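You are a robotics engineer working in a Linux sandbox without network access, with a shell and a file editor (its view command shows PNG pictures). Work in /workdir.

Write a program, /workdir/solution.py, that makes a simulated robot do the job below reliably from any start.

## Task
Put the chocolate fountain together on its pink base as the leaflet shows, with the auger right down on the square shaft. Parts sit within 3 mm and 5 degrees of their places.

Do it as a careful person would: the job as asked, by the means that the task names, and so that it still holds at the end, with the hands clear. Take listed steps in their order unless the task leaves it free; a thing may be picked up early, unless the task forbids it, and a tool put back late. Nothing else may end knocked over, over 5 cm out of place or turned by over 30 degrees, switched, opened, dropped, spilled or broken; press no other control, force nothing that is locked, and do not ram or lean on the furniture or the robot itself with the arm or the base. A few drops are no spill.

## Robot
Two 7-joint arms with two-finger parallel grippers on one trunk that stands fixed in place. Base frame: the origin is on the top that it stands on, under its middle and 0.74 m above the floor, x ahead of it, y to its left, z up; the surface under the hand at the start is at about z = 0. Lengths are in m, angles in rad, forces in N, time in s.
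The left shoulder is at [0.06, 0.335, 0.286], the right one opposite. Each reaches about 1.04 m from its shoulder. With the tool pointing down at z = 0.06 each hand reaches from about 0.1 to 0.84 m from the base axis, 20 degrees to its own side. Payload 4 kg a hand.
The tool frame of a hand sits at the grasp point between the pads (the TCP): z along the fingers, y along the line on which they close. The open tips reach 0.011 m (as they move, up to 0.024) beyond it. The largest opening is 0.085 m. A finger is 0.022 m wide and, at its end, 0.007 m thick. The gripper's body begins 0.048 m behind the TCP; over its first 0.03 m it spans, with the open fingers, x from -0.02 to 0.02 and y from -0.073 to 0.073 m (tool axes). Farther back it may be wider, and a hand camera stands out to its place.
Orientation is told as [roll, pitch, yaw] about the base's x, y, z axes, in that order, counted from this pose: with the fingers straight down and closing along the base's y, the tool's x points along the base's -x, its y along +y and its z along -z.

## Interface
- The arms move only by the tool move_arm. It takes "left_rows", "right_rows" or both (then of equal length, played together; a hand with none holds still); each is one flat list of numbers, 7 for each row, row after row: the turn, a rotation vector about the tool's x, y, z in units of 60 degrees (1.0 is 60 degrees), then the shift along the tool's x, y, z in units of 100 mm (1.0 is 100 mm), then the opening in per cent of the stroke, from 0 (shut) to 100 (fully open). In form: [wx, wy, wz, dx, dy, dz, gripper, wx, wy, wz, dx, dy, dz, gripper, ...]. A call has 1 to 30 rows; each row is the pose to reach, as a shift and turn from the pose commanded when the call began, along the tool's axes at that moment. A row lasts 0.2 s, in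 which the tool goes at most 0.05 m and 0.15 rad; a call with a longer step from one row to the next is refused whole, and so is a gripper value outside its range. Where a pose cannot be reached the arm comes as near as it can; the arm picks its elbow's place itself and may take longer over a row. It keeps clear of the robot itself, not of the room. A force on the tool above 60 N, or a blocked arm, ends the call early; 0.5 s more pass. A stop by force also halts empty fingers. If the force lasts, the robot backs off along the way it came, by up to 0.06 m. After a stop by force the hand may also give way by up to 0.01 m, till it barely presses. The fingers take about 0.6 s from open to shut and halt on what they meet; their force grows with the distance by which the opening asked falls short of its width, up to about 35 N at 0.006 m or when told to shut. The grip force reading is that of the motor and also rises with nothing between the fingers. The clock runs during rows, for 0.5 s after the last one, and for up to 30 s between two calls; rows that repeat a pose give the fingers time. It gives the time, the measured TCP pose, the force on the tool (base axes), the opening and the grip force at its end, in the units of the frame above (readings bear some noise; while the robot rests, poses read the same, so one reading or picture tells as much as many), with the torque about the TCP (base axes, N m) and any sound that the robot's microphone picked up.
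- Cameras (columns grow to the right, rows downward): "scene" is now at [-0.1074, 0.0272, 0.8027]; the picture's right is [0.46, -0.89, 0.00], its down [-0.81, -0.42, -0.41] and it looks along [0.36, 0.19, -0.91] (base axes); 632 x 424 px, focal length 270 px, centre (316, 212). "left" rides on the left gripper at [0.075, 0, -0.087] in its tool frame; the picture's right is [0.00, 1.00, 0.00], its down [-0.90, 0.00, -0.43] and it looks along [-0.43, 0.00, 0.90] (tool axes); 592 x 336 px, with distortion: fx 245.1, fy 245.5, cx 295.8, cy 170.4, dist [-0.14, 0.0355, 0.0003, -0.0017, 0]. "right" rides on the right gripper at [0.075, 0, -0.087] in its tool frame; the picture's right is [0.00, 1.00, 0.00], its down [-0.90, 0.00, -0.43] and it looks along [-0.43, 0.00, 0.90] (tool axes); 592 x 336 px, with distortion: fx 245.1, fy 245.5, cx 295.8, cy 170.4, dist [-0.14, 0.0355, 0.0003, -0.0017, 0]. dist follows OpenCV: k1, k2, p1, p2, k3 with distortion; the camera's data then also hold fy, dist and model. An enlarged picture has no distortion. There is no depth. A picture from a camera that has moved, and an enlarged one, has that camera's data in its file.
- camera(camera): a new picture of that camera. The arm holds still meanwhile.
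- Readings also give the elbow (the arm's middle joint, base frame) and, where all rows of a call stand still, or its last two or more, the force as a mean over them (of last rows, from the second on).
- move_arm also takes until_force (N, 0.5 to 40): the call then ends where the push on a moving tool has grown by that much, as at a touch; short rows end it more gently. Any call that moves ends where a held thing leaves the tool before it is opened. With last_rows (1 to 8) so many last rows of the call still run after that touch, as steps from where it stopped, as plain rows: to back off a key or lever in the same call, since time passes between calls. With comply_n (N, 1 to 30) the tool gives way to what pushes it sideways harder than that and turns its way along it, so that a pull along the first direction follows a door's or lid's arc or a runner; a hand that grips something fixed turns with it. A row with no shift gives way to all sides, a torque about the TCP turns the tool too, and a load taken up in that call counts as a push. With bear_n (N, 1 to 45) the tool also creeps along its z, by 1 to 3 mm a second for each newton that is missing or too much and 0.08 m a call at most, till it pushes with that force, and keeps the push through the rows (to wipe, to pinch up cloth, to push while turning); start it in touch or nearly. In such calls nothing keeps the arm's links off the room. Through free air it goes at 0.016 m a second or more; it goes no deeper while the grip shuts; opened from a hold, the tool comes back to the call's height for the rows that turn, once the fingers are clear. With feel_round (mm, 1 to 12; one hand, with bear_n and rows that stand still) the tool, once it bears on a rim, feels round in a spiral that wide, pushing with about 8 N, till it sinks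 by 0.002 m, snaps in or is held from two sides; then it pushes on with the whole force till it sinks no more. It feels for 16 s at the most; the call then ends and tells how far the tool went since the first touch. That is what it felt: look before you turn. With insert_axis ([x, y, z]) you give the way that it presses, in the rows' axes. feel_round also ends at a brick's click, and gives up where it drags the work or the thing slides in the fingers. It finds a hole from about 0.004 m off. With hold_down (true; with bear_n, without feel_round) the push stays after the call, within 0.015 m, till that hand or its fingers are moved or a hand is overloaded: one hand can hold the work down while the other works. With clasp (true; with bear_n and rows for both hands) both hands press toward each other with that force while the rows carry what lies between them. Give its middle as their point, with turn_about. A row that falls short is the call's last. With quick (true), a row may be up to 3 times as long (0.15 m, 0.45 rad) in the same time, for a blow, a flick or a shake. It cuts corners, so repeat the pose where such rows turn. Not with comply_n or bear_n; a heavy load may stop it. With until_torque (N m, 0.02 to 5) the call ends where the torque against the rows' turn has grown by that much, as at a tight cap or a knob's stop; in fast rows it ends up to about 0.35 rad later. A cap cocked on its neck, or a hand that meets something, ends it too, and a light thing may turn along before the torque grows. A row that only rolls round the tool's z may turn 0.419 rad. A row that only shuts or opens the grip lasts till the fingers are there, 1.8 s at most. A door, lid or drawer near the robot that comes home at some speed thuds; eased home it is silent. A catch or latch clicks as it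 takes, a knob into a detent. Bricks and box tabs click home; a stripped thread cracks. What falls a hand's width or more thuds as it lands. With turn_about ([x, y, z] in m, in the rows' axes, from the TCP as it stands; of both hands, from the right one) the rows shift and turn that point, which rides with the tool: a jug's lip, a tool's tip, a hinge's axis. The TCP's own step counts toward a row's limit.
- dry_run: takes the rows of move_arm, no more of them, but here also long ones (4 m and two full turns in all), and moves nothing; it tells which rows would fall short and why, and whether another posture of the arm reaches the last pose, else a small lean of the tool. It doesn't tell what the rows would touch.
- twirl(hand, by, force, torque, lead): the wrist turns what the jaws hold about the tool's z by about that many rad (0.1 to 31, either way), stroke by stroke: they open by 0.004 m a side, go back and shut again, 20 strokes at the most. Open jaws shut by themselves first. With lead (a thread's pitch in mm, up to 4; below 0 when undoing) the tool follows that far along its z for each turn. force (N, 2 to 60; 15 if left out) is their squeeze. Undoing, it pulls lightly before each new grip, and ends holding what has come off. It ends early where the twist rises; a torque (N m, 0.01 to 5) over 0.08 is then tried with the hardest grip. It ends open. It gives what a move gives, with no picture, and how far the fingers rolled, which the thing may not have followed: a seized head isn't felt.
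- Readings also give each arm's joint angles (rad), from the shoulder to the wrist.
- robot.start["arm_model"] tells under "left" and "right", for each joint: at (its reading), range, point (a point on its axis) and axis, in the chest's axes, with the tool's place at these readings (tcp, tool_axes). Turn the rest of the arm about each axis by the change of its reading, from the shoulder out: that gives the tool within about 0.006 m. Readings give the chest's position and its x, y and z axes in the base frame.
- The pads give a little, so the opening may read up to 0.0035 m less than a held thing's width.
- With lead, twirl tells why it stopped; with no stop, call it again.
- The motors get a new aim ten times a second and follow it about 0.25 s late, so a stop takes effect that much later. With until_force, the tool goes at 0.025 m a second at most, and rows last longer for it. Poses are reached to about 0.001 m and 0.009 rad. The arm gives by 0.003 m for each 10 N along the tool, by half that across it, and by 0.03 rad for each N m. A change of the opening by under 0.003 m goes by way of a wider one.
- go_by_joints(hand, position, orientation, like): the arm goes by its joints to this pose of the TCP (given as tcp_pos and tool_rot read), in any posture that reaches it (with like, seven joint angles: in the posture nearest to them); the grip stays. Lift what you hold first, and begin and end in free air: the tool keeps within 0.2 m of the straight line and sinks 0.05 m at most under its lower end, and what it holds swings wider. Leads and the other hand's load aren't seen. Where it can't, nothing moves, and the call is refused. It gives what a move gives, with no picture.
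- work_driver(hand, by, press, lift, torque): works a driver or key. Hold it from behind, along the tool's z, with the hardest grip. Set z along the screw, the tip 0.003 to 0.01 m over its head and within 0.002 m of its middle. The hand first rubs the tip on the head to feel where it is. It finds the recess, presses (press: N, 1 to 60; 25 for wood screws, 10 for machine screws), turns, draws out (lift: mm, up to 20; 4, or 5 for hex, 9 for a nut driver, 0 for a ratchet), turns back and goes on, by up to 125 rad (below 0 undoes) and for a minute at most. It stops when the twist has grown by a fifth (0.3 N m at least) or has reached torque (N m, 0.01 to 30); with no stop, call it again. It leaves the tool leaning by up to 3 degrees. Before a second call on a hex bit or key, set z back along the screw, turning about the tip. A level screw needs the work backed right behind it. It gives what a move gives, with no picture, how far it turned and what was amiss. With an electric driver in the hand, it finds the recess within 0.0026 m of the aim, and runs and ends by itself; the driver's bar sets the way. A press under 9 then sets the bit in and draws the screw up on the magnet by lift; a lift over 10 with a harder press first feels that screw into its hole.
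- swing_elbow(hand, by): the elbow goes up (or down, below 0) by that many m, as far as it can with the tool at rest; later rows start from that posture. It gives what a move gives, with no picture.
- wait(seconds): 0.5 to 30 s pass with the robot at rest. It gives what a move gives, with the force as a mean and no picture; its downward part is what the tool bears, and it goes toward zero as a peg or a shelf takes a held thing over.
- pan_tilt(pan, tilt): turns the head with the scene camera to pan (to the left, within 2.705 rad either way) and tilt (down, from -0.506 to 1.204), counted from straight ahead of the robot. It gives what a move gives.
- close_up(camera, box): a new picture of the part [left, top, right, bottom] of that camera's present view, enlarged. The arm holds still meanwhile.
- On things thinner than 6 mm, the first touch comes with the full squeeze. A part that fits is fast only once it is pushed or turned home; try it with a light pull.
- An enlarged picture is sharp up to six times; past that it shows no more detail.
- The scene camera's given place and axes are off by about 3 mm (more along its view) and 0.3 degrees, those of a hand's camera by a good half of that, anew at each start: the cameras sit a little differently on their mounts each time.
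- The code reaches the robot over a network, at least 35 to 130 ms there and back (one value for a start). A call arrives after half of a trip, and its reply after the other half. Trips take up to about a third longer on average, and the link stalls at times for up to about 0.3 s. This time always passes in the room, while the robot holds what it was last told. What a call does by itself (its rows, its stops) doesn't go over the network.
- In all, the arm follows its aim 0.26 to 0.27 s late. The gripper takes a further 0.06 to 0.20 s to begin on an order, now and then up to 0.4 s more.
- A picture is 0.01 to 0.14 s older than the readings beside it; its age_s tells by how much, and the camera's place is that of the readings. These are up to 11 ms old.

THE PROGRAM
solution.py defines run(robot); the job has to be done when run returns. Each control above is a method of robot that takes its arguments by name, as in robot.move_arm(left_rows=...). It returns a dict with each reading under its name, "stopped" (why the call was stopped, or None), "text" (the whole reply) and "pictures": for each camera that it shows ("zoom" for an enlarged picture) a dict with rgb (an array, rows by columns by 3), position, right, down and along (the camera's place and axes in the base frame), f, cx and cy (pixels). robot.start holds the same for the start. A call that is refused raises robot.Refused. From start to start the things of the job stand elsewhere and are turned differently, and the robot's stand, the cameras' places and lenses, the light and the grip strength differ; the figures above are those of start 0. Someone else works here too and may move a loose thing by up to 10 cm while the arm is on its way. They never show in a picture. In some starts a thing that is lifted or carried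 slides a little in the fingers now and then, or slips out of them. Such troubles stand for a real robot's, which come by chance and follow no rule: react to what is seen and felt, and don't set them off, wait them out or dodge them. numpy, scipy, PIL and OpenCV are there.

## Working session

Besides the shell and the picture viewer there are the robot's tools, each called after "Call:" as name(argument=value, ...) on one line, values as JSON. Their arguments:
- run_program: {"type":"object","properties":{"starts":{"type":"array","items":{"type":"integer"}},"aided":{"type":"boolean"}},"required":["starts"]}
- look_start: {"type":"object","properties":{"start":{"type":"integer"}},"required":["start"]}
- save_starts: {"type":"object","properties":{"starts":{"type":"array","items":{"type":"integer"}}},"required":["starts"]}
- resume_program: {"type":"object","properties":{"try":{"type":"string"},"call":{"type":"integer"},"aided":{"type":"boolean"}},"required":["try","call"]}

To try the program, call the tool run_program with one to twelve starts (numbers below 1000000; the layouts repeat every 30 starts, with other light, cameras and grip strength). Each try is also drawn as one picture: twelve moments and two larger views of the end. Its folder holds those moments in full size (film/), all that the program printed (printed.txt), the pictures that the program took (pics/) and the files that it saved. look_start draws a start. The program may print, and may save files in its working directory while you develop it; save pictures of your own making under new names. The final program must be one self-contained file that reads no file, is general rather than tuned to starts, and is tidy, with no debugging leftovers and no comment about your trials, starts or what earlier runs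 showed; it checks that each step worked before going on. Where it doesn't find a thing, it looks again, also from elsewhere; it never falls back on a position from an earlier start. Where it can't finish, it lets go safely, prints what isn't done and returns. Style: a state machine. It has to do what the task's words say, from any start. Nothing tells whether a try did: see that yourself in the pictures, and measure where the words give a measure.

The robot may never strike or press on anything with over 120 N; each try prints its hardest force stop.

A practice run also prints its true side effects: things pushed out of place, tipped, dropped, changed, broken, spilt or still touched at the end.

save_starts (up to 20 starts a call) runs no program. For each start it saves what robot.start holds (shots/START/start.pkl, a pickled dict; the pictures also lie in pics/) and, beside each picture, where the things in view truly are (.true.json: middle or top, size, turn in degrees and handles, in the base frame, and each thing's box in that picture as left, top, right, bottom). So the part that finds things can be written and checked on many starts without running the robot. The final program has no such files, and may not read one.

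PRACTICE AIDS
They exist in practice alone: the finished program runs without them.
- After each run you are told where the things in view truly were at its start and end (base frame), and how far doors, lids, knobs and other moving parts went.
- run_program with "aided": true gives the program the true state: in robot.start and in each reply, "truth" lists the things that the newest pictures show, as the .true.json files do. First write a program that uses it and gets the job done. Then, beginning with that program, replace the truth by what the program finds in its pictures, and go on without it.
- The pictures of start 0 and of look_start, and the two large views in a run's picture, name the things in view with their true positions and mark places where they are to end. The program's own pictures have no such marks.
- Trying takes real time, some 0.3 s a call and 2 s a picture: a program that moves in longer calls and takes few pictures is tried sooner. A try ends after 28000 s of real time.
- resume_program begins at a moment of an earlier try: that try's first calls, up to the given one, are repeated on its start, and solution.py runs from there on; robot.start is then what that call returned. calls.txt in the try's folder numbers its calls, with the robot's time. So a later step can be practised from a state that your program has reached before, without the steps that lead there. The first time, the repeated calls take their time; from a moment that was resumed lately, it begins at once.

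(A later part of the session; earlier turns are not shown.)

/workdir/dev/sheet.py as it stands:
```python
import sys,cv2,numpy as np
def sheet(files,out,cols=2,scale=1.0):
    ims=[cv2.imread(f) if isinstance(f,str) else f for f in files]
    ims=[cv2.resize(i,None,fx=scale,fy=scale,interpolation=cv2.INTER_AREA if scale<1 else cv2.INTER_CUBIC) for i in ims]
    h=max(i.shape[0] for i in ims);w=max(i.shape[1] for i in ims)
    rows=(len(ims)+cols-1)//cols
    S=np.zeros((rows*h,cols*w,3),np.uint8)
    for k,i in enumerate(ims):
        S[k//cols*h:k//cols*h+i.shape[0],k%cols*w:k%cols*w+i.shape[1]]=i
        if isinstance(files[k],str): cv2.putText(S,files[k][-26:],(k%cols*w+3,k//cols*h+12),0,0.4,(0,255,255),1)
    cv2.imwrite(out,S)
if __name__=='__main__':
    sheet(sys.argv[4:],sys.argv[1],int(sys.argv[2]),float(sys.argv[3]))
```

```bash
cd /workdir; cat src/i_job.py
```

```text
# ---------------------------------------------------------------- the job

PATIENCE = 12
GIVE = 0.0045
ASIDES = np.vstack([np.zeros((2, 3))] + [polar(radius, np.arange(count) * 2 * np.pi / count, 0)
                                         for radius, count in ((0.0015, 6), (0.003, 10))])


class Job:
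    """The state machine. A state is a method that does its share of the work and returns the next state."""

    def __init__(self, robot):
        self.rig, self.room = Rig(robot), Room()
        self.planner, self.eyes = Planner(self.rig, self.room), Eyes(self.rig, self.room)
        self.done = self.searches = 0
        self.upset = self.holding = False
        self.calibrations = dict.fromkeys(HANDS, 3)
        self.hand = self.grasp = self.plan = self.gauged_by = None

    @property
    def step(self):
        return self.plan.errand.step

    @property
    def part(self):
        return self.step.part

    @property
    def stack(self):
        return PARTS[:self.done + 1]

    @property
    def missing(self):
        return [part for part in PARTS if part in self.room.lost]

    @property
    def anchor(self):
        """The part of the stack on which the next one is centred."""
        return {BASE: BASE, BASIN: BASIN, AUGER: BASIN, CROWN: CROWN}.get(self.stack[-1], TOWER)

    def target(self, part):
        return upright(*self.room.poses[self.anchor][:2, 3], SEATS[part] * MM)

    def sits(self, part, pose):
        return offset(self.target(part), frame(pose[:3, 3]))[0] < 0.0055 and lean_of(pose) < 5 * DEG

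    def load(self):
        """The pose of the part in the hand."""
        return self.rig.tool(self.hand) @ np.linalg.inv(self.grasp)

    # ------------------------------------------------------------ moving and looking

    def go(self, hand, joints, *load):
        self.gauged_by = None
        for _ in range(2):
            route = self.planner.route(hand, joints, *load)
            if route is not None and all(self.rig.swing(hand, posture) for posture in route[1:]):
                return True
        return False

    def park(self, *hands):
        for hand in hands:
            if abs(self.rig.joints(hand) - REST).max() > 0.1 and not self.go(hand, REST):
                self.rig.shift(hand, 0.1 * UP, 0.005, until_force=5)
                if not self.go(hand, REST):
                    raise GiveUp(f"the {hand} arm finds no way to its rest")

    def look_at(self, hand, part, ranges, earlier=()):
        """Brings a hand's camera to where it sees a part, turned well away from earlier views."""
        self.park(other(hand))
        pose = self.room.poses[part]
        joints, eyes, costs = self.planner.views(hand, carry(pose, UP * part.height * 0.7)[0], ranges)
        if earlier:
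            costs -= 3 * np.min([abs(wrap(np.arctan2(*eyes[:, 1::-1, 0].T) - np.arctan2(*eye[1::-1, 0]))) for eye in earlier], 0)
        others = [thing for thing in self.room.poses if apart(self.room.poses[thing], pose) < 0.02]
        best = [index for index in np.argsort(costs)[:40]
                if self.room.hides(carry(pose, part.skin), eyes[index, :3, 3], others).mean() < 0.15]
        return any(self.go(hand, joints[index]) for index in best[:3])

    def look_over(self, hand, centre, ranges, places, earlier=()):
        """Brings a hand's camera to where it sees most of some places round a centre, away from earlier eyes."""
        self.park(other(hand))
        joints, eyes, costs = self.planner.views(hand, centre, ranges, (0, 50))
        if earlier:
            costs -= 10 * np.min([np.linalg.norm(eyes[:, :2, 3] - eye[:2], axis=1) for eye in earlier], 0)
        best = np.argsort(costs)[:25]
        shares = [np.mean(~self.room.hides(places, eyes[index, :3, 3])) for index in best]
        return any(self.go(hand, joints[index]) for index in best[np.argsort(costs[best] - 5 * np.array(shares))][:3])

    def scan(self, camera, tiles):
        return self.eyes.scan(camera, tiles, self.missing, 0.55 if self.upset and self.searches < 3 else 0.0, self.upset)

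    def pursue(self, leads):
        """Looks from three sides at the places to which the best leads point, and enters the parts that it finds."""
        for lead in sorted(leads, key=lambda lead: -lead.score)[:3 * len(self.missing)]:
            part, hand, views = lead.part, HANDS[int(lead.centre[1] < 0)], []
            ring = lead.centre + polar(lead.reach + 0.6 * part.size, np.arange(12) * np.pi / 6, np.resize((-0.6, 0.6), 12) * part.size)
            for _ in range(3):
                if part in self.missing and self.look_over(hand, lead.centre, np.add((0.16, 0.24), lead.reach), ring,
                                                           [picture.eye for picture, _ in views]):
                    views.append((self.eyes.explain(self.rig.zoom(hand, ring), self.stack), self.eyes.blocker()))
            fits = []
            while len(views) > 1 and len(fits) < 3 and not any(fit.match > 0.45 for fit in fits):
                fits.append(self.eyes.rummage(lead, views))
            if fits:
                self.confirm(hand, part, max(fits, key=lambda fit: fit.match), [picture.eye for picture, _ in views])

    def confirm(self, hand, part, fit, earlier):
        """Enters a part where it seems to lie, if that fit is good or holds from yet another side."""
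        if 0.25 < fit.match < 0.47 and self.look_over(hand, part.middle(fit.pose), (0.2, 0.3), carry(fit.pose, part.skin), earlier):
            fit = self.eyes.lying(hand, part, fit.pose)
        if fit and fit.match > 0.38:
            stands = lean_of(fit.pose) < 4 * DEG and fit.pose[2, 3] < 0.005
            self.room.enter(part, upright(*fit.pose[:2, 3], 0, yaw_of(fit.pose)) if stands else fit.pose)

    def lose(self, *parts):
        self.room.lost.update(parts)
        self.searches = 0
        return self.find

    def follow_stack(self):
        """Enters how far the head camera has seen the stack go since it last looked."""
        part, seen = self.stack[:2][-1], self.eyes.stack(self.stack)
        if seen is not None and apart(self.room.poses[part], seen) > 0.004:
            self.eyes.move(self.stack, self.room.poses[part], seen)

    def centre(self, aside):
        """Moves the part level to the stack's axis, or a little aside of it."""
        for _ in range(3):
            way = (self.target(self.part)[:3, 3] + aside - self.load()[:3, 3]) * (1, 1, 0)
            if abs(way).max() < 0.6 * MM or not self.rig.shift(self.hand, way, 0.004, until_force=4):
                break

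    def lower(self, height, aside, force=4):
        """Brings the part's foot straight down to a height, and tells whether it touched something before that."""
        drop = self.load()[2, 3] - height
        stages = int(np.ceil(drop / 0.034))
        for _ in range(stages):
            self.centre(aside)
            if not self.rig.shift(self.hand, -UP * drop / stages, 0.0012, until_force=force):
                return True
        return False

    def twist(self, angle):
        """Turns the auger under a light push till its socket drops on the shaft."""
        start = self.load()
        for _ in range(2):
            poses = self.load() @ upright(0, 0, 0, np.linspace(0, angle / 2, 26)[1:]) @ self.grasp
            down = self.rig.tool(self.hand)[2, :3] * -1
            if not self.rig.play(self.hand, poses, bear_n=7, insert_axis=down.tolist(), until_torque=0.12):
                self.rig.follow(self.hand, [self.load() @ upright(0, 0, 0, -np.sign(angle) * 7 * DEG) @ self.grasp])
                break
            if self.load()[2, 3] < start[2, 3] - 0.006:
                break

    def check_hold(self):
        if self.rig.opening(self.hand) < self.step.width * MM - GIVE:
            raise Dropped

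    def measure_hold(self, right):
        """Measures how the part sits in the fingers and, if asked, sets it upright."""
        self.check_hold()
        self.room.poses[self.part] = self.load()
        fit = self.eyes.held(self.hand, self.part, self.grasp)
        if fit.sound():
            self.grasp = np.linalg.inv(fit.pose) @ self.rig.tool(self.hand)
        if right and lean_of(self.load()) > 0.8 * DEG:
            self.rig.follow(self.hand, [stood_up(self.load()) @ self.grasp], 0.01)

    def touch_down(self):
        """Lowers the part till it bears on something."""
        height = carry(self.load(), self.part.skin)[:, 2].min()
        if self.rig.shift(self.hand, -UP * max(height - 0.015, 0), 0.005, until_force=4):
            self.rig.shift(self.hand, -UP * (min(height, 0.015) + 0.01), 0.0012, until_force=2.5)

    def let_go(self, opening):
        self.rig.grip(self.hand, opening)
        self.holding = False
        self.rig.follow(self.hand, [backed(self.rig.tool(self.hand), HOVER)], 0.012)

    # ------------------------------------------------------------ states: finding

    def survey(self):
        """Parks the arms out of the head camera's way, and finds the table and the leaflet."""
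        self.room.ends, self.room.far = (-0.4, 0.4), 0.7
        for hand in HANDS:
            tool = self.rig.tool(hand)
            self.rig.follow(hand, [shifted(tool, UP * max(0.36 - tool[2, 3], 0))], 0.04)
            span = self.rig.arms[hand].balls(self.rig.joints(hand), STROKE)[0][:, 1]
            self.room.ends = min(self.room.ends[0], span.min() - 0.06), max(self.room.ends[1], span.max() + 0.06)
        self.park(*HANDS)
        for pan, tilt in ((0, 1.1), (0.3, 1.0), (-0.3, 1.0), (0, 0.9)):
            picture = self.rig.turn_head(pan, tilt)
            table = find_table(picture)
            if table:
                self.room.ends, self.room.far = table
                self.room.leaflet = find_leaflet(picture, self.room)
            if self.room.leaflet is not None:
                return self.find
        raise GiveUp("the table and the leaflet were not found")

    def find(self):
        """Looks for the missing parts with the head camera."""
        self.park(*HANDS)
        self.searches += 1
        if self.searches > 3:
            raise GiveUp("not found: " + ", ".join(part.name for part in self.missing))
        for part in self.missing:
            self.room.poses.pop(part, None)
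        leads = self.scan("scene", self.eyes.tiles())
        if self.upset and BASE in self.room.poses:
            heights = (SEATS[BASIN] * MM, 0.22 if TOWER in self.stack else 0.1)
            leads += [Lead(0.45, part, self.room.poses[BASE][:3, 3] + UP * np.mean(heights), 0.1, heights) for part in self.missing]
        self.pursue(leads)
        return self.search if self.missing else self.prepare

    def search(self):
        """Looks for the missing parts with the hands' cameras, where the head camera does not see."""
        places = self.eyes.free_places((-1, -1), (1, 1), 0.02)
        unseen = places[~self.eyes.sees(self.rig.view("scene"), places)] if self.searches < 3 else places
        for _ in range(14):
            if not self.missing or len(unseen) < 3:
                break
            centre = unseen[(np.linalg.norm(unseen[:, None] - unseen, axis=-1) < 0.12).sum(1).argmax()]
            near = np.linalg.norm(unseen - centre, axis=1) < 0.2
            hand = HANDS[int(centre[1] < 0)]
            if self.look_over(hand, centre, (0.33, 0.5), unseen[near]):
                near &= self.eyes.sees(self.rig.view(hand), unseen)
                leads = self.scan(hand, [self.eyes.free_places(centre[:2] - 0.2, centre[:2] + 0.2, 0.003)])
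                self.pursue([lead for lead in leads if lead.score > 0.42])
            unseen = unseen[~near & (np.linalg.norm(unseen - centre, axis=1) > 0.03)]
        self.upset |= bool(self.missing)
        return self.find if self.missing else self.prepare

    def calibrate(self):
        """Looks at the base from all round, to learn how a hand's camera sits."""
        hand, fits = max(HANDS, key=self.calibrations.get), []
        self.calibrations[hand] -= 1
        for ranges in ((0.22, 0.28), (0.14, 0.18)) * 2:
            if self.look_at(hand, BASE, ranges, [fit.picture.pose for fit in fits]):
                fits.append(self.eyes.standing(hand, BASE, self.room.poses[BASE], 0.012))
                if not fits[-1]:
                    return self.lose(BASE)
        if len(fits) > 2:
            pose, misfit = self.eyes.calibrate(hand, fits)
            if misfit < 0.5 * MM:
                if not self.rig.mounts["scene"].any():
                    self.eyes.shift_scene((pose - self.room.poses[BASE])[:3, 3])
                self.room.poses[BASE] = pose
                self.calibrations[hand], self.gauged_by = 0, hand
        return self.prepare

    # ------------------------------------------------------------ states: fetching

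    def errands(self):
        """What may be done next, in order of choice. What lies on the stack or has fallen over is first stood on the table."""
        poses = self.room.poses
        strays = [step for step in STEPS[self.done:] if step.part.middle(poses[step.part])[2] > 0.05 + step.part.stature(poses[step.part][:3, :3])]
        step = max(strays, key=lambda stray: stray.part.middle(poses[stray.part])[2], default=STEPS[self.done])
        errand = Errand(step, poses[step.part], self.target(step.part), self.stack, False)
        if lean_of(errand.start) > 40 * DEG:
            ways = [replace(step, fingertip=height, width=width) for height, width in step.waists]
        else:
            ways = [replace(step, tilts=(0, 0, step.tilts[2]))]
        asides = [[replace(errand, aside=True, step=replace(way, slack=slack)) for way in ways] for slack in (24, 9)]
        return asides if strays or lean_of(errand.start) > 5 * DEG else [[errand]] + asides

    def prepare(self):
        """Chooses errand, hand and grasp."""
        if any(self.calibrations.values()):
            return self.calibrate
        while self.done < len(STEPS) and self.sits(PARTS[self.done + 1], self.room.poses[PARTS[self.done + 1]]):
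            self.done += 1
        if self.done == len(STEPS):
            return self.finish
        gone = self.eyes.gone([part for part in PARTS[self.done + bool(self.done):] if lean_of(self.room.poses[part]) < DEG])
        if gone:
            return self.lose(*gone)
        for errands in self.errands():
            for count in (600, 2000):
                plans = [self.planner.fetch(hand, errand, count) for hand in HANDS for errand in errands]
                plans = [plan for plan in plans if np.isfinite(plan.cost)]
                if plans:
                    self.plan = min(plans, key=lambda plan: plan.cost + 0.5 * (plan.hand != self.gauged_by))
                    self.hand = self.plan.hand
                    return self.approach if self.plan.errand.aside else self.gauge
        return self.prepare

    def gauge(self):
        """Measures the stack with the hand that is to put the next part on."""
        if self.gauged_by != self.hand:
            self.look_at(self.hand, self.anchor, (0.14, 0.22))
        fit = self.eyes.standing(self.hand, self.anchor, self.room.poses[self.anchor], 0.005)
        if not fit:
            self.park(self.hand)
            self.follow_stack()
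            return self.prepare
        self.room.poses[self.anchor] = fit.pose
        return self.approach

    def approach(self):
        """Brings the open fingers round the part, looking at it on the way."""
        part, hand, self.grasp = self.part, self.hand, self.plan.grasp
        self.park(other(hand))
        self.rig.grip(hand, self.step.spread)
        if not self.go(hand, self.plan.joints):
            return self.prepare
        for distance in (0.035, 0.0):
            before = self.room.poses[part]
            if lean_of(before) < DEG and before[2, 3] < 0.01:
                fit = self.eyes.standing(hand, part, before, 0.012 if distance else 0.003)
            else:
                fit = self.eyes.lying(hand, part, before)
            if not fit:
                self.rig.follow(hand, [backed(before @ self.grasp, HOVER)])
                return self.lose(part)
            spin = yaw_of(np.linalg.inv(fit.pose) @ before)
            self.grasp = upright(0, 0, 0, spin - wrap(spin, part.period) if part is BASIN else spin) @ self.grasp
            self.room.poses[part] = fit.pose
            tool = fit.pose @ self.grasp
            if distance:
                self.rig.follow(hand, [backed(tool, HOVER - 0.01)])
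            self.rig.follow(hand, [backed(tool, distance)], 0.005, until_force=4)
            if offset(self.rig.tool(hand), backed(tool, distance))[0] > 0.004:
                self.rig.follow(hand, [backed(tool, HOVER)])
                return self.prepare
        return self.take

    def take(self):
        """Shuts the fingers, and checks by their opening that they hold the part."""
        seen = np.linalg.inv(self.rig.tool(self.hand)) @ self.room.poses[self.part]
        self.grasp = np.linalg.inv(shifted(seen, (0, -carry(seen, UP * self.step.fingertip * MM)[0, 1], 0)))
        if not self.plan.errand.aside:
            self.follow_stack()
        self.rig.grip(self.hand, 0)
        if abs(self.rig.opening(self.hand) - self.step.width * MM) > GIVE:
            self.let_go(self.step.spread)
            return self.lose(self.part)
        self.holding = True
        return self.remove if self.plan.errand.aside else self.bring

    # ------------------------------------------------------------ states: putting on

    def bring(self):
        """Carries the part to above the stack."""
        self.plan.errand.seat = self.target(self.part)
        flight = self.planner.delivery(self.hand, self.plan.errand, self.grasp)
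        if flight is None or not self.rig.follow(self.hand, flight @ self.grasp, 0.02):
            self.plan.lift = 0.05 * UP
            return self.remove
        return self.align

    def align(self):
        """Sets the part upright over the stack, wherever that and the part in the fingers have got to."""
        self.measure_hold(True)
        if self.part is not BASIN:
            self.follow_stack()
        elif self.eyes.stray_pink() > 0.025 ** 2:
            self.plan.lift = 0.06 * UP
            return self.remove
        return self.insert

    def insert(self):
        """Lowers the part by touch. Where it catches, it is lifted a little and tried a little aside."""
        seat, home = self.step.seat * MM, yaw_of(self.load())
        self.lower(self.step.entry * MM + OVER / 2, np.zeros(3))
        for aside in ASIDES:
            touched = self.lower(seat - 0.008, aside)
            if self.part is AUGER and self.load()[2, 3] > seat + 0.005:
                self.twist(TWIST if abs(wrap(yaw_of(self.load()) - home)) < TWIST / 2 else -TWIST)
                touched = self.lower(seat - 0.008, aside, 6)
            self.check_hold()
            if not touched:
                break
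            if self.load()[2, 3] < seat + 0.005:
                return self.release
            self.rig.shift(self.hand, 0.004 * UP, 0.004)
        self.plan.lift = UP * (self.step.entry * MM + 0.03 - self.load()[2, 3])
        return self.remove

    def release(self):
        self.let_go(self.rig.opening(self.hand) + 0.016)
        return self.verify

    def verify(self):
        """Checks that the part is in its seat, from a second place if the first leaves doubt."""
        self.room.poses[self.part] = self.target(self.part) @ upright(0, 0, 0, yaw_of(self.load()))
        self.gauged_by = self.hand
        for again in (False, True):
            if again:
                self.look_at(self.hand, self.part, (0.16, 0.24))
            fit = self.eyes.standing(self.hand, self.part, self.room.poses[self.part], 0.003)
            if fit and self.sits(self.part, fit.pose) and abs(fit.rise) < 0.005:
                self.room.poses[self.part] = fit.pose
                return self.prepare
        return self.review

    # ------------------------------------------------------------ states: putting right

    def remove(self):
        """Lifts the part out and carries it to above a free place on the table."""
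        if self.rig.shift(self.hand, self.plan.lift, 0.005, until_force=12):
            self.measure_hold(False)
            errand = replace(self.plan.errand, start=self.load())
            if any(self.go(self.hand, joints, (self.part,), self.grasp) for joints in self.planner.landing(self.hand, errand, self.grasp)):
                return self.set_down
        self.touch_down()
        return self.recover

    def set_down(self):
        """Stands the part on the table, or lets it tip on to its foot or its side."""
        self.measure_hold(lean_of(self.load()) < 5 * DEG or not self.step.steady)
        self.touch_down()
        self.room.poses[self.part] = pose = self.load()
        self.let_go(self.step.spread)
        fit = lean_of(pose) < 5 * DEG and self.eyes.standing(self.hand, self.part, upright(*pose[:2, 3]), 0.008)
        if not fit:
            return self.review
        self.room.poses[self.part] = fit.pose
        return self.prepare

    def recover(self):
        """The part is out of the fingers. If it was on its way down, it may have dropped into its seat."""
        threaded = apart(self.load(), self.target(self.part)) < 0.005 and not self.plan.errand.aside
        self.let_go(self.step.spread)
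        return self.verify if threaded and self.part is not AUGER else self.review

    def review(self):
        """The part has fallen, and may have knocked others: draws back and sees what is still in place."""
        self.upset = True
        self.room.lost.add(self.part)
        self.room.poses.pop(self.part, None)
        self.rig.shift(self.hand, UP * max(0.25 - self.rig.tool(self.hand)[2, 3], 0), 0.005, until_force=5)
        self.park(*HANDS)
        self.follow_stack()
        if self.stack[-1] is AUGER and not self.eyes.standing("scene", AUGER, self.room.poses[AUGER], 0.003):
            self.done -= 1
            self.room.lost.add(AUGER)
        standing = [part for part in PARTS[self.done + 1:] if part not in self.room.lost and lean_of(self.room.poses[part]) < DEG]
        return self.lose(*self.eyes.gone(standing))

    def finish(self):
        self.park(*HANDS)
        print("The fountain is together.")

    def abandon(self, reason):
        """Says what is not done, lets go of what it holds, and draws the arms back."""
        print(f"Stopped: {reason}. Not put on: {', '.join(part.name for part in PARTS[self.done + 1:]) or 'nothing'}.")
        with suppress(GiveUp, Dropped, self.rig.robot.Refused):
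            if self.holding:
                self.touch_down()
                self.let_go(self.step.spread)
            self.park(*HANDS)


def run(robot):
    job, visits = Job(robot), Counter()
    state = job.survey
    while state:
        visits[state, job.done] += 1
        try:
            if visits[state, job.done] > PATIENCE:
                raise GiveUp(f"no progress at '{state.__name__}'")
            state = state()
        except Dropped:
            state = job.recover
        except (GiveUp, robot.Refused) as reason:
            state = job.abandon(reason)
```

```bash
cd /workdir; cat dev/wrap.py; cat dev/inj.py; cat dev/snap.py; cat dev/ins.py
```

```text
# ================= development wrapper
import pickle,time,traceback
np.set_printoptions(precision=2,suppress=True,linewidth=200)
_NAMES={'fountain base':BASE,'fountain basin':BASIN,'fountain auger':AUGER,'fountain tower':TOWER,'large fountain tier':LARGE,'middle fountain tier':MIDDLE,'small fountain tier':SMALL,'fountain crown':CROWN,'auger stabiliser':STABILISER}
_L=open('log.txt','w'); _T={}; _PICS=[]; _S=dict(calls=0,pics=0,job=None,state='',t0=time.process_time(),last=None)
def log(*a): print(*a,file=_L,flush=True)
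def _p(T): return f"{T[:3,3]*1000} y{yaw_of(T)/DEG:.0f} l{lean_of(T)/DEG:.1f}"
def _tr(part):
    t=_T.get(part); return '' if t is None else f"T{[round(v*1000) for v in t['centre']]} z{t['foot_top_z'][0]*1000:.0f} y{t['yaw']:.0f} l{t['tilt']}"
_call=Rig.call
def _c(s,control,**k):
    _S['calls']+=1
    try: r=_call(s,control,**k)
    except Dropped: log(f"   #{_S['calls']} !! REAL DROP",_S['job'].part.name,_S['state'],_p(_S['job'].load())); _S['real']=_S.get('real',0)+1; raise
    except Exception as e: log('   REFUSED',control,str(e)[:200]); raise
    if r.get('pictures'): _S['pics']+=1; _S['last']=r['pictures'].get('zoom') or list(r['pictures'].values())[0]
    for t in r.get('truth') or []:
        if t['name'] in _NAMES:
            p=_NAMES[t['name']]; o=_T.get(p); j=_S['job']
            if o and np.linalg.norm(np.subtract(o['centre'],t['centre']))>.003 and (p is not STEPS[min(j.done,7)].part or _S['state'] in('approach','prepare','gauge','find','calibrate')): log('   !! MOVED',p.name,o['centre'],'->',t['centre'],t['tilt'])
            _T[p]=t
    if control in('move_arm','go_by_joints') and (r['stopped'] or VERBOSE and _S['state'] in VERBOSE or 'short' in r['text'] or 'sound' in r['text'] or 'thud' in r['text']):
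        h=k.get('hand') or ('left' if 'left_rows' in k else 'right'); j=_S['job']
        extra=[l for l in r['text'].split('\n') if not l.startswith(('left','right','time','chest','head'))]
        log(f"   #{_S['calls']} {control} {h} t{r['time']:.0f} F{s.force(h)} M{np.array(r[h+'_torque'])} o{s.opening(h)*1000:.1f}",_p(j.load()) if j.grasp is not None and h==j.hand else '',str(extra).replace("the force on the tool changed by as much as was asked; the commanded pose now lies on the row's line, as far along as the tool got",'TOUCH')[:260] if extra else '')
    return r
Rig.call=_c
_pi=Picture.__init__
def _pk(s,d,m): _pi(s,d,m); s.data=d; s.m=np.array(m)
Picture.__init__=_pk
def _keep(tag,part,fit,**more):
    d=fit.picture.data; j=_S['job']
    _PICS.append(dict(tag=tag,state=_S['state'],call=_S['calls'],part=part.name,pose=fit.pose,match=fit.match,mount=fit.picture.m,truth=_T.get(part),jpg=cv2.imencode('.png',d['rgb'])[1],data={k:v for k,v in d.items() if k!='rgb'},now={k:v for k,v in j.rig.now.items() if k not in('pictures','truth','text')},room={p.name:T for p,T in j.room.poses.items()},leaflet=j.room.leaflet,**more))
_ft=Eyes.fitter
def _f(s,camera,part,pose,reach):
    f=_ft(s,camera,part,pose,reach); _S['fitter']=(camera,part,pose); return f
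Eyes.fitter=_f
def _hook(name):
    fn=getattr(Eyes,name)
    def w(s,*a,**k):
        global tumbled
        fits=[]; rf=Fitter.standing; tb=tumbled
        def spy(f,*b,**c): fits.append((f.part,rf(f,*b,**c))); return fits[-1][1]
        def spy2(f,*b,**c): fits.append((f[0].part,tb(f,*b,**c))); return fits[-1][1]
        Fitter.standing=spy; tumbled=spy2
        try: o=fn(s,*a,**k)
        finally: Fitter.standing=rf; tumbled=tb
        if fits:
            part,f=fits[-1][0],(o if isinstance(o,Fit) else max((x[1] for x in fits),key=lambda x:x.match))
            _keep(name,part,f,camera=a[0],args=[x for x in a if isinstance(x,(np.ndarray,float))])
            log(f"   [{len(_PICS)-1}] {name} {a[0]} {part.name} {'' if o is not None else 'NONE '}{'SLIDESEARCH ' if name=='held' and len(fits)>1 else ''}m{f.match:.2f} c{f.cover:.2f} r{f.rib_match:.2f} dz{f.rise*1000:.1f}",_p(o if isinstance(o,np.ndarray) else f.pose),_tr(part))
        return o
    setattr(Eyes,name,w)
for _n in ('standing','held','shaft','seated','lying'):
    if hasattr(Eyes,_n): _hook(_n)
_rum=Eyes.rummage
def _rm(s,lead,views):
    f=_rum(s,lead,views); ks=[]
    for pic,_ in views: _keep('rummage',lead.part,replace(f,picture=pic),lead=(lead.centre,lead.reach,lead.heights),camera=HANDS[int(lead.centre[1]<0)]); ks.append(len(_PICS)-1)
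    log(f"   {ks} rummage {lead.part.name} lead {lead.score:.2f} {lead.centre*1000} m{f.match:.2f} c{f.cover:.2f} mid {lead.part.middle(f.pose)*1000} l{lean_of(f.pose)/DEG:.0f}",_tr(lead.part)); return f
Eyes.rummage=_rm
_scn=Eyes.scan
def _sc(s,camera,tiles,parts,*a):
    o=_scn(s,camera,tiles,parts,*a); log('   scan',camera,'left:',[p.name for p in parts if p not in s.room.poses],[f'{l.part.name} {l.score:.2f} {l.centre*1000}' for l in o]); return o
Eyes.scan=_sc
_sp=Eyes.stray_pink
def _spk(s):
    o=_sp(s); log(f'   stray pink {o*1e4:.2f} cm2'); return o
Eyes.stray_pink=_spk
_cal=Eyes.calibrate
def _cl(s,camera,fits):
    o=_cal(s,camera,fits); log('   cal',camera,len(fits),s.rig.mounts[camera]*1000,_p(o[0]),f'misfit {o[1]*1000:.2f}'); return o
Eyes.calibrate=_cl
VERBOSE=('insert','take','set_down')
def _state(name):
    fn=getattr(Job,name)
    def w(s,*a):
        _S['job']=s; _S['state']=name; part=STEPS[min(s.done,7)].part
        if name=='abandon': log('   GIVEUP',repr(a[0]),traceback.format_exc()[-600:])
        log(f"#{_S['calls']} t{s.rig.now['time']:.0f} cpu{time.process_time()-_S['t0']:.0f} {name} {part.name} {s.hand}")
        _SN[_S['calls']]=(name,_dump(s))
        o=fn(s,*a)
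        if name=='prepare' and o.__name__ in('gauge','approach'): log(f"   plan {s.part.name} {'ASIDE' if s.plan.errand.aside else ''} at{s.step.fingertip:.0f} slack{s.step.slack} {s.plan.hand} cost {s.plan.cost:.2f} tilt {180-lean_of(s.plan.grasp)/DEG:.0f}")
        if name in('bring','remove'): log('   nominal',_p(s.load()),'mid',s.step.part.middle(s.load())*1000,_tr(s.step.part),f'o{s.rig.opening(s.hand)*1000:.1f}')
        if name=='bring' and SNAP: s.rig.picture(s.hand)
        return o
    w.__name__=name; setattr(Job,name,w)
SNAP=False; _SN={}
import io
class _P(pickle.Pickler):
    def persistent_id(s,o): return o.name if isinstance(o,Part) else ('obj',type(o).__name__,dict(o.__dict__)) if isinstance(o,(Plan,Errand,Step)) else None
def _dump(j):
    b=io.BytesIO(); _P(b).dump(dict(job={k:v for k,v in j.__dict__.items() if k not in('rig','room','planner','eyes')},room=j.room.__dict__,grips=j.rig.grips,mounts=j.rig.mounts,scene={k:v for k,v in j.rig.wholes['scene'].items() if k!='rgb'})); return b.getvalue()
_src=[n for n in Job.__dict__]
for _n in _src[_src.index('survey'):]:
    if callable(getattr(Job,_n)) and not _n.startswith('_') and _n not in('errands',): _state(_n)
_run=run
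def run(robot):
    try: _run(robot)
    except Exception: log(traceback.format_exc()); print('CRASH',traceback.format_exc().strip().split('\n')[-1][:150])
    j=_S['job']; print('done',j.done,'real',_S.get('real',0),'inj',_S.get('inj',0))
    log('END',_S['calls'],'calls',_S['pics'],'pics cpu',time.process_time()-_S['t0'])
    pickle.dump(dict(pics=_PICS,snaps=_SN,start={k:v for k,v in robot.start.items()}),open('log.pkl','wb'))


# ================= drop injection
_POS={0: [0.402, 0.513, 0.335], 1: [0.459, 0.292, 0.271], 2: [0.462, 0.444, 0.296], 3: [0.519, 0.367, 0.317], 4: [0.543, -0.03, 0.288], 5: [0.459, -0.026, 0.37], 6: [0.461, 0.288, 0.308], 7: [0.429, 0.166, 0.334], 8: [0.373, 0.569, 0.333], 9: [0.368, 0.078, 0.346], 10: [0.456, 0.06, 0.362], 11: [0.399, 0.23, 0.304], 12: [0.541, 0.053, 0.308], 13: [0.456, 0.063, 0.37], 14: [0.396, 0.233, 0.354], 15: [0.49, 0.383, 0.31], 16: [0.455, 0.549, 0.331], 17: [0.41, 0.209, 0.275], 18: [0.458, -0.043, 0.37], 19: [0.448, 0.105, 0.286]}
_rows=Rig.rows; _S['open']=None; _DROPS=[]
def _rw(s,hand,poses):
    o=_rows(s,hand,poses)
    if _S['open'] is not None:
        t=np.reshape(o[hand+'_rows'],(-1,7)); t[_S['open']:,6]=min(100,(s.opening(hand)+.03)/STROKE*100); o={hand+'_rows':t.ravel().tolist()}
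    return o
Rig.rows=_rw
def inject(job,tools,share):
    rig,hand=job.rig,job.hand; rows=[rig.tool(hand)]
    for pose in tools:
        d,a=offset(rows[-1],pose); n=max(1,int(np.ceil(max(d/.02,a/.12)))); rows+=list(blend(rows[-1],pose,np.arange(1,n+1)/n))
    rows=rows[1:]; k=max(3,min(len(rows)-1,int(share*len(rows)))); first=max(0,k-8)
    if first: rig.play(hand,rows[:first])
    _S['open']=k-first
    try: rig.play(hand,(rows+[rows[-1]]*3)[first:k+3])
    finally: _S['open']=None
    rig.grips[hand]=min(100,rig.opening(hand)/STROKE*100)
    log('   INJECT',job.step.part.name,k,len(rows),_p(rows[k]@np.linalg.inv(job.grasp)))
    return rows[k]@np.linalg.inv(job.grasp)

def _todo(s):
    st=min(_POS,key=lambda k:np.linalg.norm(np.subtract(_POS[k],s.rig.robot.start['left_tcp_pos'])))
    return _S.setdefault('todo',list(_INJ.get(st,())))
_bring=Job.bring
def bring(s):
    todo=_todo(s)
    if not todo or todo[0][0]!=s.done or todo[0][1]>1: return _bring(s)
    _,share=todo.pop(0); _S['inj']=_S.get('inj',0)+1
    F=s.planner.delivery(s.hand,s.plan.errand,s.grasp); inject(s,F@s.grasp,share); raise Dropped
Job.bring=bring
_insert=Job.insert
def insert(s):
    todo=_todo(s)
    if todo and todo[0][0]==s.done and todo[0][1]>1:
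        _,share=todo.pop(0); _S['inj']=_S.get('inj',0)+1
        top=s.load()[2,3]; s.lower(top+(share-1)*(s.step.seat*MM-top),np.zeros(3))
        s.rig.grip(s.hand,s.rig.opening(s.hand)+.012); s.rig.grip(s.hand,0); log('   INJECT in insert',s.part.name,_p(s.load()),s.rig.opening(s.hand))
    return _insert(s)
Job.insert=insert
from vlib import *
import io
class U(pickle.Unpickler):
    def persistent_load(s,o):
        if isinstance(o,str): return BYNAME[o]
        c=globals()[o[1]]; x=c.__new__(c); x.__dict__.update(o[2]); return x
class R:
    Refused=KeyError
    def __init__(s,st): s.start=st
def job_at(run,call=None):
    L=loadlog(run); ks=sorted(L['snaps']); k=ks[-2] if call is None else call
    name,b=L['snaps'][k]; d=U(io.BytesIO(b)).load()
    j=Job(R(L['start'])); j.__dict__.update(d['job']); j.room.__dict__.update(d['room']); j.rig.grips=d['grips']; j.rig.mounts=d['mounts']
    e=[e for e in L['pics'] if e['call']<=k][-1]; j.rig.now.update(e['now'])
    return j,L
import glob,re,sys
for f in sorted(glob.glob(f'/workdir/runs/{sys.argv[1]}_*/log.txt')):
    L=open(f).read().split('\n'); st=[(i,l) for i,l in enumerate(L) if l.startswith('#')]
    out=[]
    for (i,a),(j,b) in zip(st,st[1:]):
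        s,n=a.split()[3],b.split()[3]
        if s=='insert':
            k=sum('TOUCH' in l for l in L[i:j]); out.append(f"{a.split()[4][:3]}{k}{'' if n=='release' else '>'+n}")
        if s=='verify':
            k=sum('] standing' in l for l in L[i:j])
            if k>1 or n!='prepare': out.append(f"(v{k}{'' if n=='prepare' else '!'})")
        if s in('approach','gauge','take','bring','align','remove','set_down') and n in('prepare','find','review','recover','remove') and (s,n) not in(('take','remove'),('set_down','prepare')): out.append(f'[{s}>{n}]')
        if s=='set_down': out.append('SET')
        if s=='search': out.append('S')
    print(f.split('/')[3][4:],' '.join(out), L[-2][-30:] if L[-2].startswith('END') else '')
```

```bash
cd /workdir; cp -r src dev/src_v4; python dev/ins.py 028; echo; grep -n "crown" runs/028_start15/log.txt | head -80 | cut -c1-220
```

```text
start13 bas1>recover [take>recover] aug2 tow1 lar1>recover mid1 sma1 cro1 sta1 lls 117 pics cpu 233.730646148
start14 S bas1 [take>recover] aug2 tow1 lar1 mid1>recover sma1 cro1 sta1 lls 116 pics cpu 229.891756784
start15 S bas1 aug2 [take>recover] SET tow1 lar1 mid1 [approach>find] sma1>recover cro18>remove SET [gauge>prepare] cro10 sta1 39 pics cpu 283.38655078100004
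start16 bas1 [take>recover] aug2 tow1 lar1 [bring>recover] mid1 [bring>recover] sma1 [take>recover] lls 151 pics cpu 333.659656106
start17 [approach>find] bas1 aug2 [take>recover] SET tow1 [take>recover] lls 118 pics cpu 256.643353357
start18 bas1 [take>recover] S SET aug2 tow1 lar2 mid1 sma1 cro1 [take>recover] sta1 lls 148 pics cpu 402.168630561
start19 S bas1 aug36>remove SET [bring>recover] aug2 tow1>recover lar2 [take>recover] S S S lls 173 pics cpu 445.370202191
start35 S bas1 [take>recover] S S S S S S ls 322 pics cpu 1062.053111104
start36 bas1 [take>recover] SET aug2 tow1 alls 92 pics cpu 256.730856996
start37 bas1 [take>recover] S SET aug1 [bring>recover] tow1 lar2 mid1 sma1 cro1 [take>recover] [bring>recover] sta1 lls 216 pics cpu 585.183705553
start38 S bas1 aug3>recover SET [gauge>prepare] aug1 tow1 lar1 mid1 sma1>recover cro1 sta1>recover lls 133 pics cpu 309.325459374
start39 bas1 aug2 tow1 lar1 mid1 sma1 cro1 sta1 alls 88 pics cpu 156.172066046

7:   [4] standing scene crown m0.67 c1.00 r0.00 dz1.8 [494.4  463.68   0.07] y16 l0.0 T[497, 468, 14] z0 y-58 l0
251:   plan crown  at12 slack30 left cost 3.04 tilt 22
252:#327 t805 cpu237 gauge crown left
254:#328 t805 cpu239 approach crown left
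255:   [80] standing left crown m0.96 c1.00 r0.00 dz3.1 [496.06 467.47   0.1 ] y16 l0.0 T[497, 468, 14] z0 y-58 l0
256:   [81] standing left crown m0.92 c1.00 r0.00 dz2.3 [496.11 467.62   0.15] y16 l0.0 T[497, 468, 14] z0 y-58 l0
257:#336 t823 cpu240 take crown left
260:#338 t827 cpu242 bring crown left
262:#340 t838 cpu243 align crown left
263:   [83] held left crown SLIDESEARCH m0.74 c0.99 r0.00 dz1.4 [252.21 211.28 247.41] y-48 l0.3 T[253, 212, 261] z247 y-122 l0
265:#342 t838 cpu246 insert crown left
328:#404 t915 cpu247 remove crown left
329:   [85] held left crown SLIDESEARCH m0.57 c0.99 r0.00 dz2.2 [253.91 208.48 265.51] y-48 l0.2 T[255, 209, 280] z263 y-121 l4
331:#408 t924 cpu250 set_down crown left
332:   [86] held left crown SLIDESEARCH m0.53 c0.99 r0.00 dz2.2 [390.44 488.71  49.7 ] y-52 l0.2 T[391, 490, 64] z47 y-126 l4
337:   [87] standing left crown m0.97 c1.00 r0.00 dz3.0 [390.48 489.49   0.06] y0 l0.0 T[391, 491, 14] z0 y-127 l0
338:#414 t934 cpu250 prepare crown left
339:   plan crown  at12 slack30 left cost 2.95 tilt 2
340:#415 t934 cpu253 gauge crown left
343:#423 t952 cpu257 prepare crown left
344:   plan crown  at12 slack30 left cost 2.79 tilt 0
345:#424 t952 cpu261 gauge crown left
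347:#427 t964 cpu263 approach crown left
348:   [91] standing left crown m0.74 c1.00 r0.00 dz2.9 [390.55 489.84   0.12] y0 l0.0 T[391, 491, 14] z0 y-127 l0
349:   [92] standing left crown m0.74 c1.00 r0.00 dz1.4 [390.54 489.43   0.16] y0 l0.0 T[391, 491, 14] z0 y-127 l0
350:#435 t978 cpu264 take crown left
353:#437 t982 cpu266 bring crown left
355:#439 t992 cpu268 align crown left
356:   [94] held left crown SLIDESEARCH m0.62 c1.00 r0.00 dz0.8 [253.1  210.59 249.48] y-52 l0.3 T[254, 212, 263] z249 y-178 l0
358:#441 t992 cpu271 insert crown left
398:#479 t1043 cpu271 release crown left
399:#481 t1046 cpu271 verify crown left
400:   [96] standing left crown m0.86 c1.00 r0.00 dz2.6 [252.54 212.37 205.06] y-52 l0.0 T[254, 213, 219] z205 y-177 l0
401:#482 t1046 cpu271 prepare crown left
404:   [97] standing left crown m0.85 c1.00 r0.00 dz2.5 [252.5  212.34 205.12] y-52 l0.0 T[254, 213, 219] z205 y-177 l0
```

```bash
cd /workdir; cat dev/vlib.py dev/show.py
```

```text
import sys,pickle,time,json,glob
sys.path.insert(0,'/workdir/dev')
from full import *
from sheet import sheet
np.set_printoptions(precision=3,suppress=True,linewidth=170)
NAMES={'fountain base':BASE,'fountain basin':BASIN,'fountain auger':AUGER,'fountain tower':TOWER,'large fountain tier':LARGE,'middle fountain tier':MIDDLE,'small fountain tier':SMALL,'fountain crown':CROWN,'auger stabiliser':STABILISER}
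def nothing(p,e): return np.zeros(len(p),bool)
def tpose(t): return upright(t['centre'][0],t['centre'][1],0,t['yaw']*DEG)
def draw(pic,part,pose,S=2,size=None,step=1.5*MM,fit=None,dots=True,gamma=1):
    pts,ways,rib=part.edges(carry(np.linalg.inv(pose),pic.eye[None])[0],step)
    px=pic.project(carry(pose,pts))
    lo=px.min(0)-8; hi=px.max(0)+8
    if size: S=size/(hi-lo).max()
    M=np.array([[S,0,-lo[0]*S],[0,S,-lo[1]*S]])
    im=cv2.warpAffine(np.ascontiguousarray(pic.rgb[:,:,::-1]),M,tuple(((hi-lo)*S).astype(int).tolist()),flags=cv2.INTER_CUBIC)
    if gamma!=1: im=(255*(im/255.)**(1/gamma)).astype(np.uint8)
    if dots:
        for p,r in zip((px-lo)*S,rib): cv2.circle(im,tuple((p*16).astype(int).tolist()),10,(0,255,255) if r else (0,0,255),-1,cv2.LINE_AA,4)
    return im
def label(im,s,y=12):
    cv2.putText(im,s,(3,y),0,.42,(0,0,0),3); cv2.putText(im,s,(3,y),0,.42,(255,255,255),1); return im
_init=Picture.__init__
def _keep(s,d,m): _init(s,d,m); s.rgb=d['rgb']
Picture.__init__=_keep
def layout(s):
    T={}
    for c in ('left','right','scene'):
        for t in json.load(open(f'/workdir/shots/{s}/pics/000_{c}.true.json'))['things']:
            if t['centre'][0]<.8: T[t['name']]=t
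    return T
def emulate(L,box):
    W=L['whole']; l,t,r,b=box; k=632/(r-l); H=round((b-t)*k); out=np.zeros((H,632,3),np.uint8)
    for T in L['tiles']:
        m=T['f']/W['f']; s=k/m; rgb=T['rgb']
        if s<.9: rgb=cv2.GaussianBlur(rgb,(0,0),.55/s)
        ox=(W['cx']-l)*k-T['cx']*s+(s-1)/2; oy=(W['cy']-t)*k-T['cy']*s+(s-1)/2
        M=np.array([[s,0,ox],[0,s,oy]]); im=cv2.warpAffine(rgb,M,(632,H),borderMode=cv2.BORDER_REPLICATE)
        mask=cv2.warpAffine(np.ones(rgb.shape[:2],np.uint8)*255,M,(632,H))>60; out[mask]=im[mask]
    return dict(W,rgb=out,f=W['f']*k,cx=(W['cx']-l)*k,cy=(W['cy']-t)*k)
class Replay:
    def __init__(s,L): s.L=L; s.start=dict(L['now'],arm_model=L['start']['arm_model'],pictures=dict(L['start']['pictures'],scene=L['whole'])); s.n=0
    def close_up(s,camera,box): s.n+=1; return {'pictures':{'zoom':emulate(s.L,box)}}
    def camera(s,camera): return {'pictures':{'scene':s.L['whole']}}
BYNAME={p.name:p for p in PARTS}
def loadlog(d):
    L=pickle.load(open(d if d.endswith('pkl') else glob.glob(f'/workdir/runs/{d}/log.pkl')[0],'rb')); return L
def pic_of(e):
    return Picture(dict(e['data'],rgb=cv2.imdecode(e['jpg'],1)),e['mount'])
class Still:
    def __init__(s,L,e): s.start=dict(L['start'],**e['now']); s.e=e
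    def close_up(s,camera,box): return {'pictures':{'zoom':dict(s.e['data'],rgb=cv2.imdecode(s.e['jpg'],1))}}
def eyes_of(L,e):
    r=Still(L,e); now=r.start; r.start=L['start']; rig=Rig(r); rig.now.update(now); rig.mounts[e['camera']]=e['mount']
    room=Room(); room.leaflet=e['leaflet']; room.poses={BYNAME[n]:T for n,T in e['room'].items()}; return Eyes(rig,room)
def show(L,ks,size=400,out='/workdir/pics/a.png',cols=3,dots=True):
    ims=[]
    for k in ks:
        e=L['pics'][k]; ims.append(label(draw(pic_of(e),BYNAME[e['part']],e['pose'],size=size,gamma=1.3,dots=dots),f"{k} {e['tag']} {e['part']} {e['match']:.2f}"))
    sheet(ims,out,cols)
from vlib import *
L=loadlog(sys.argv[1]); show(L,[int(v) for v in sys.argv[4:]],int(sys.argv[2]),cols=int(sys.argv[3]))
```

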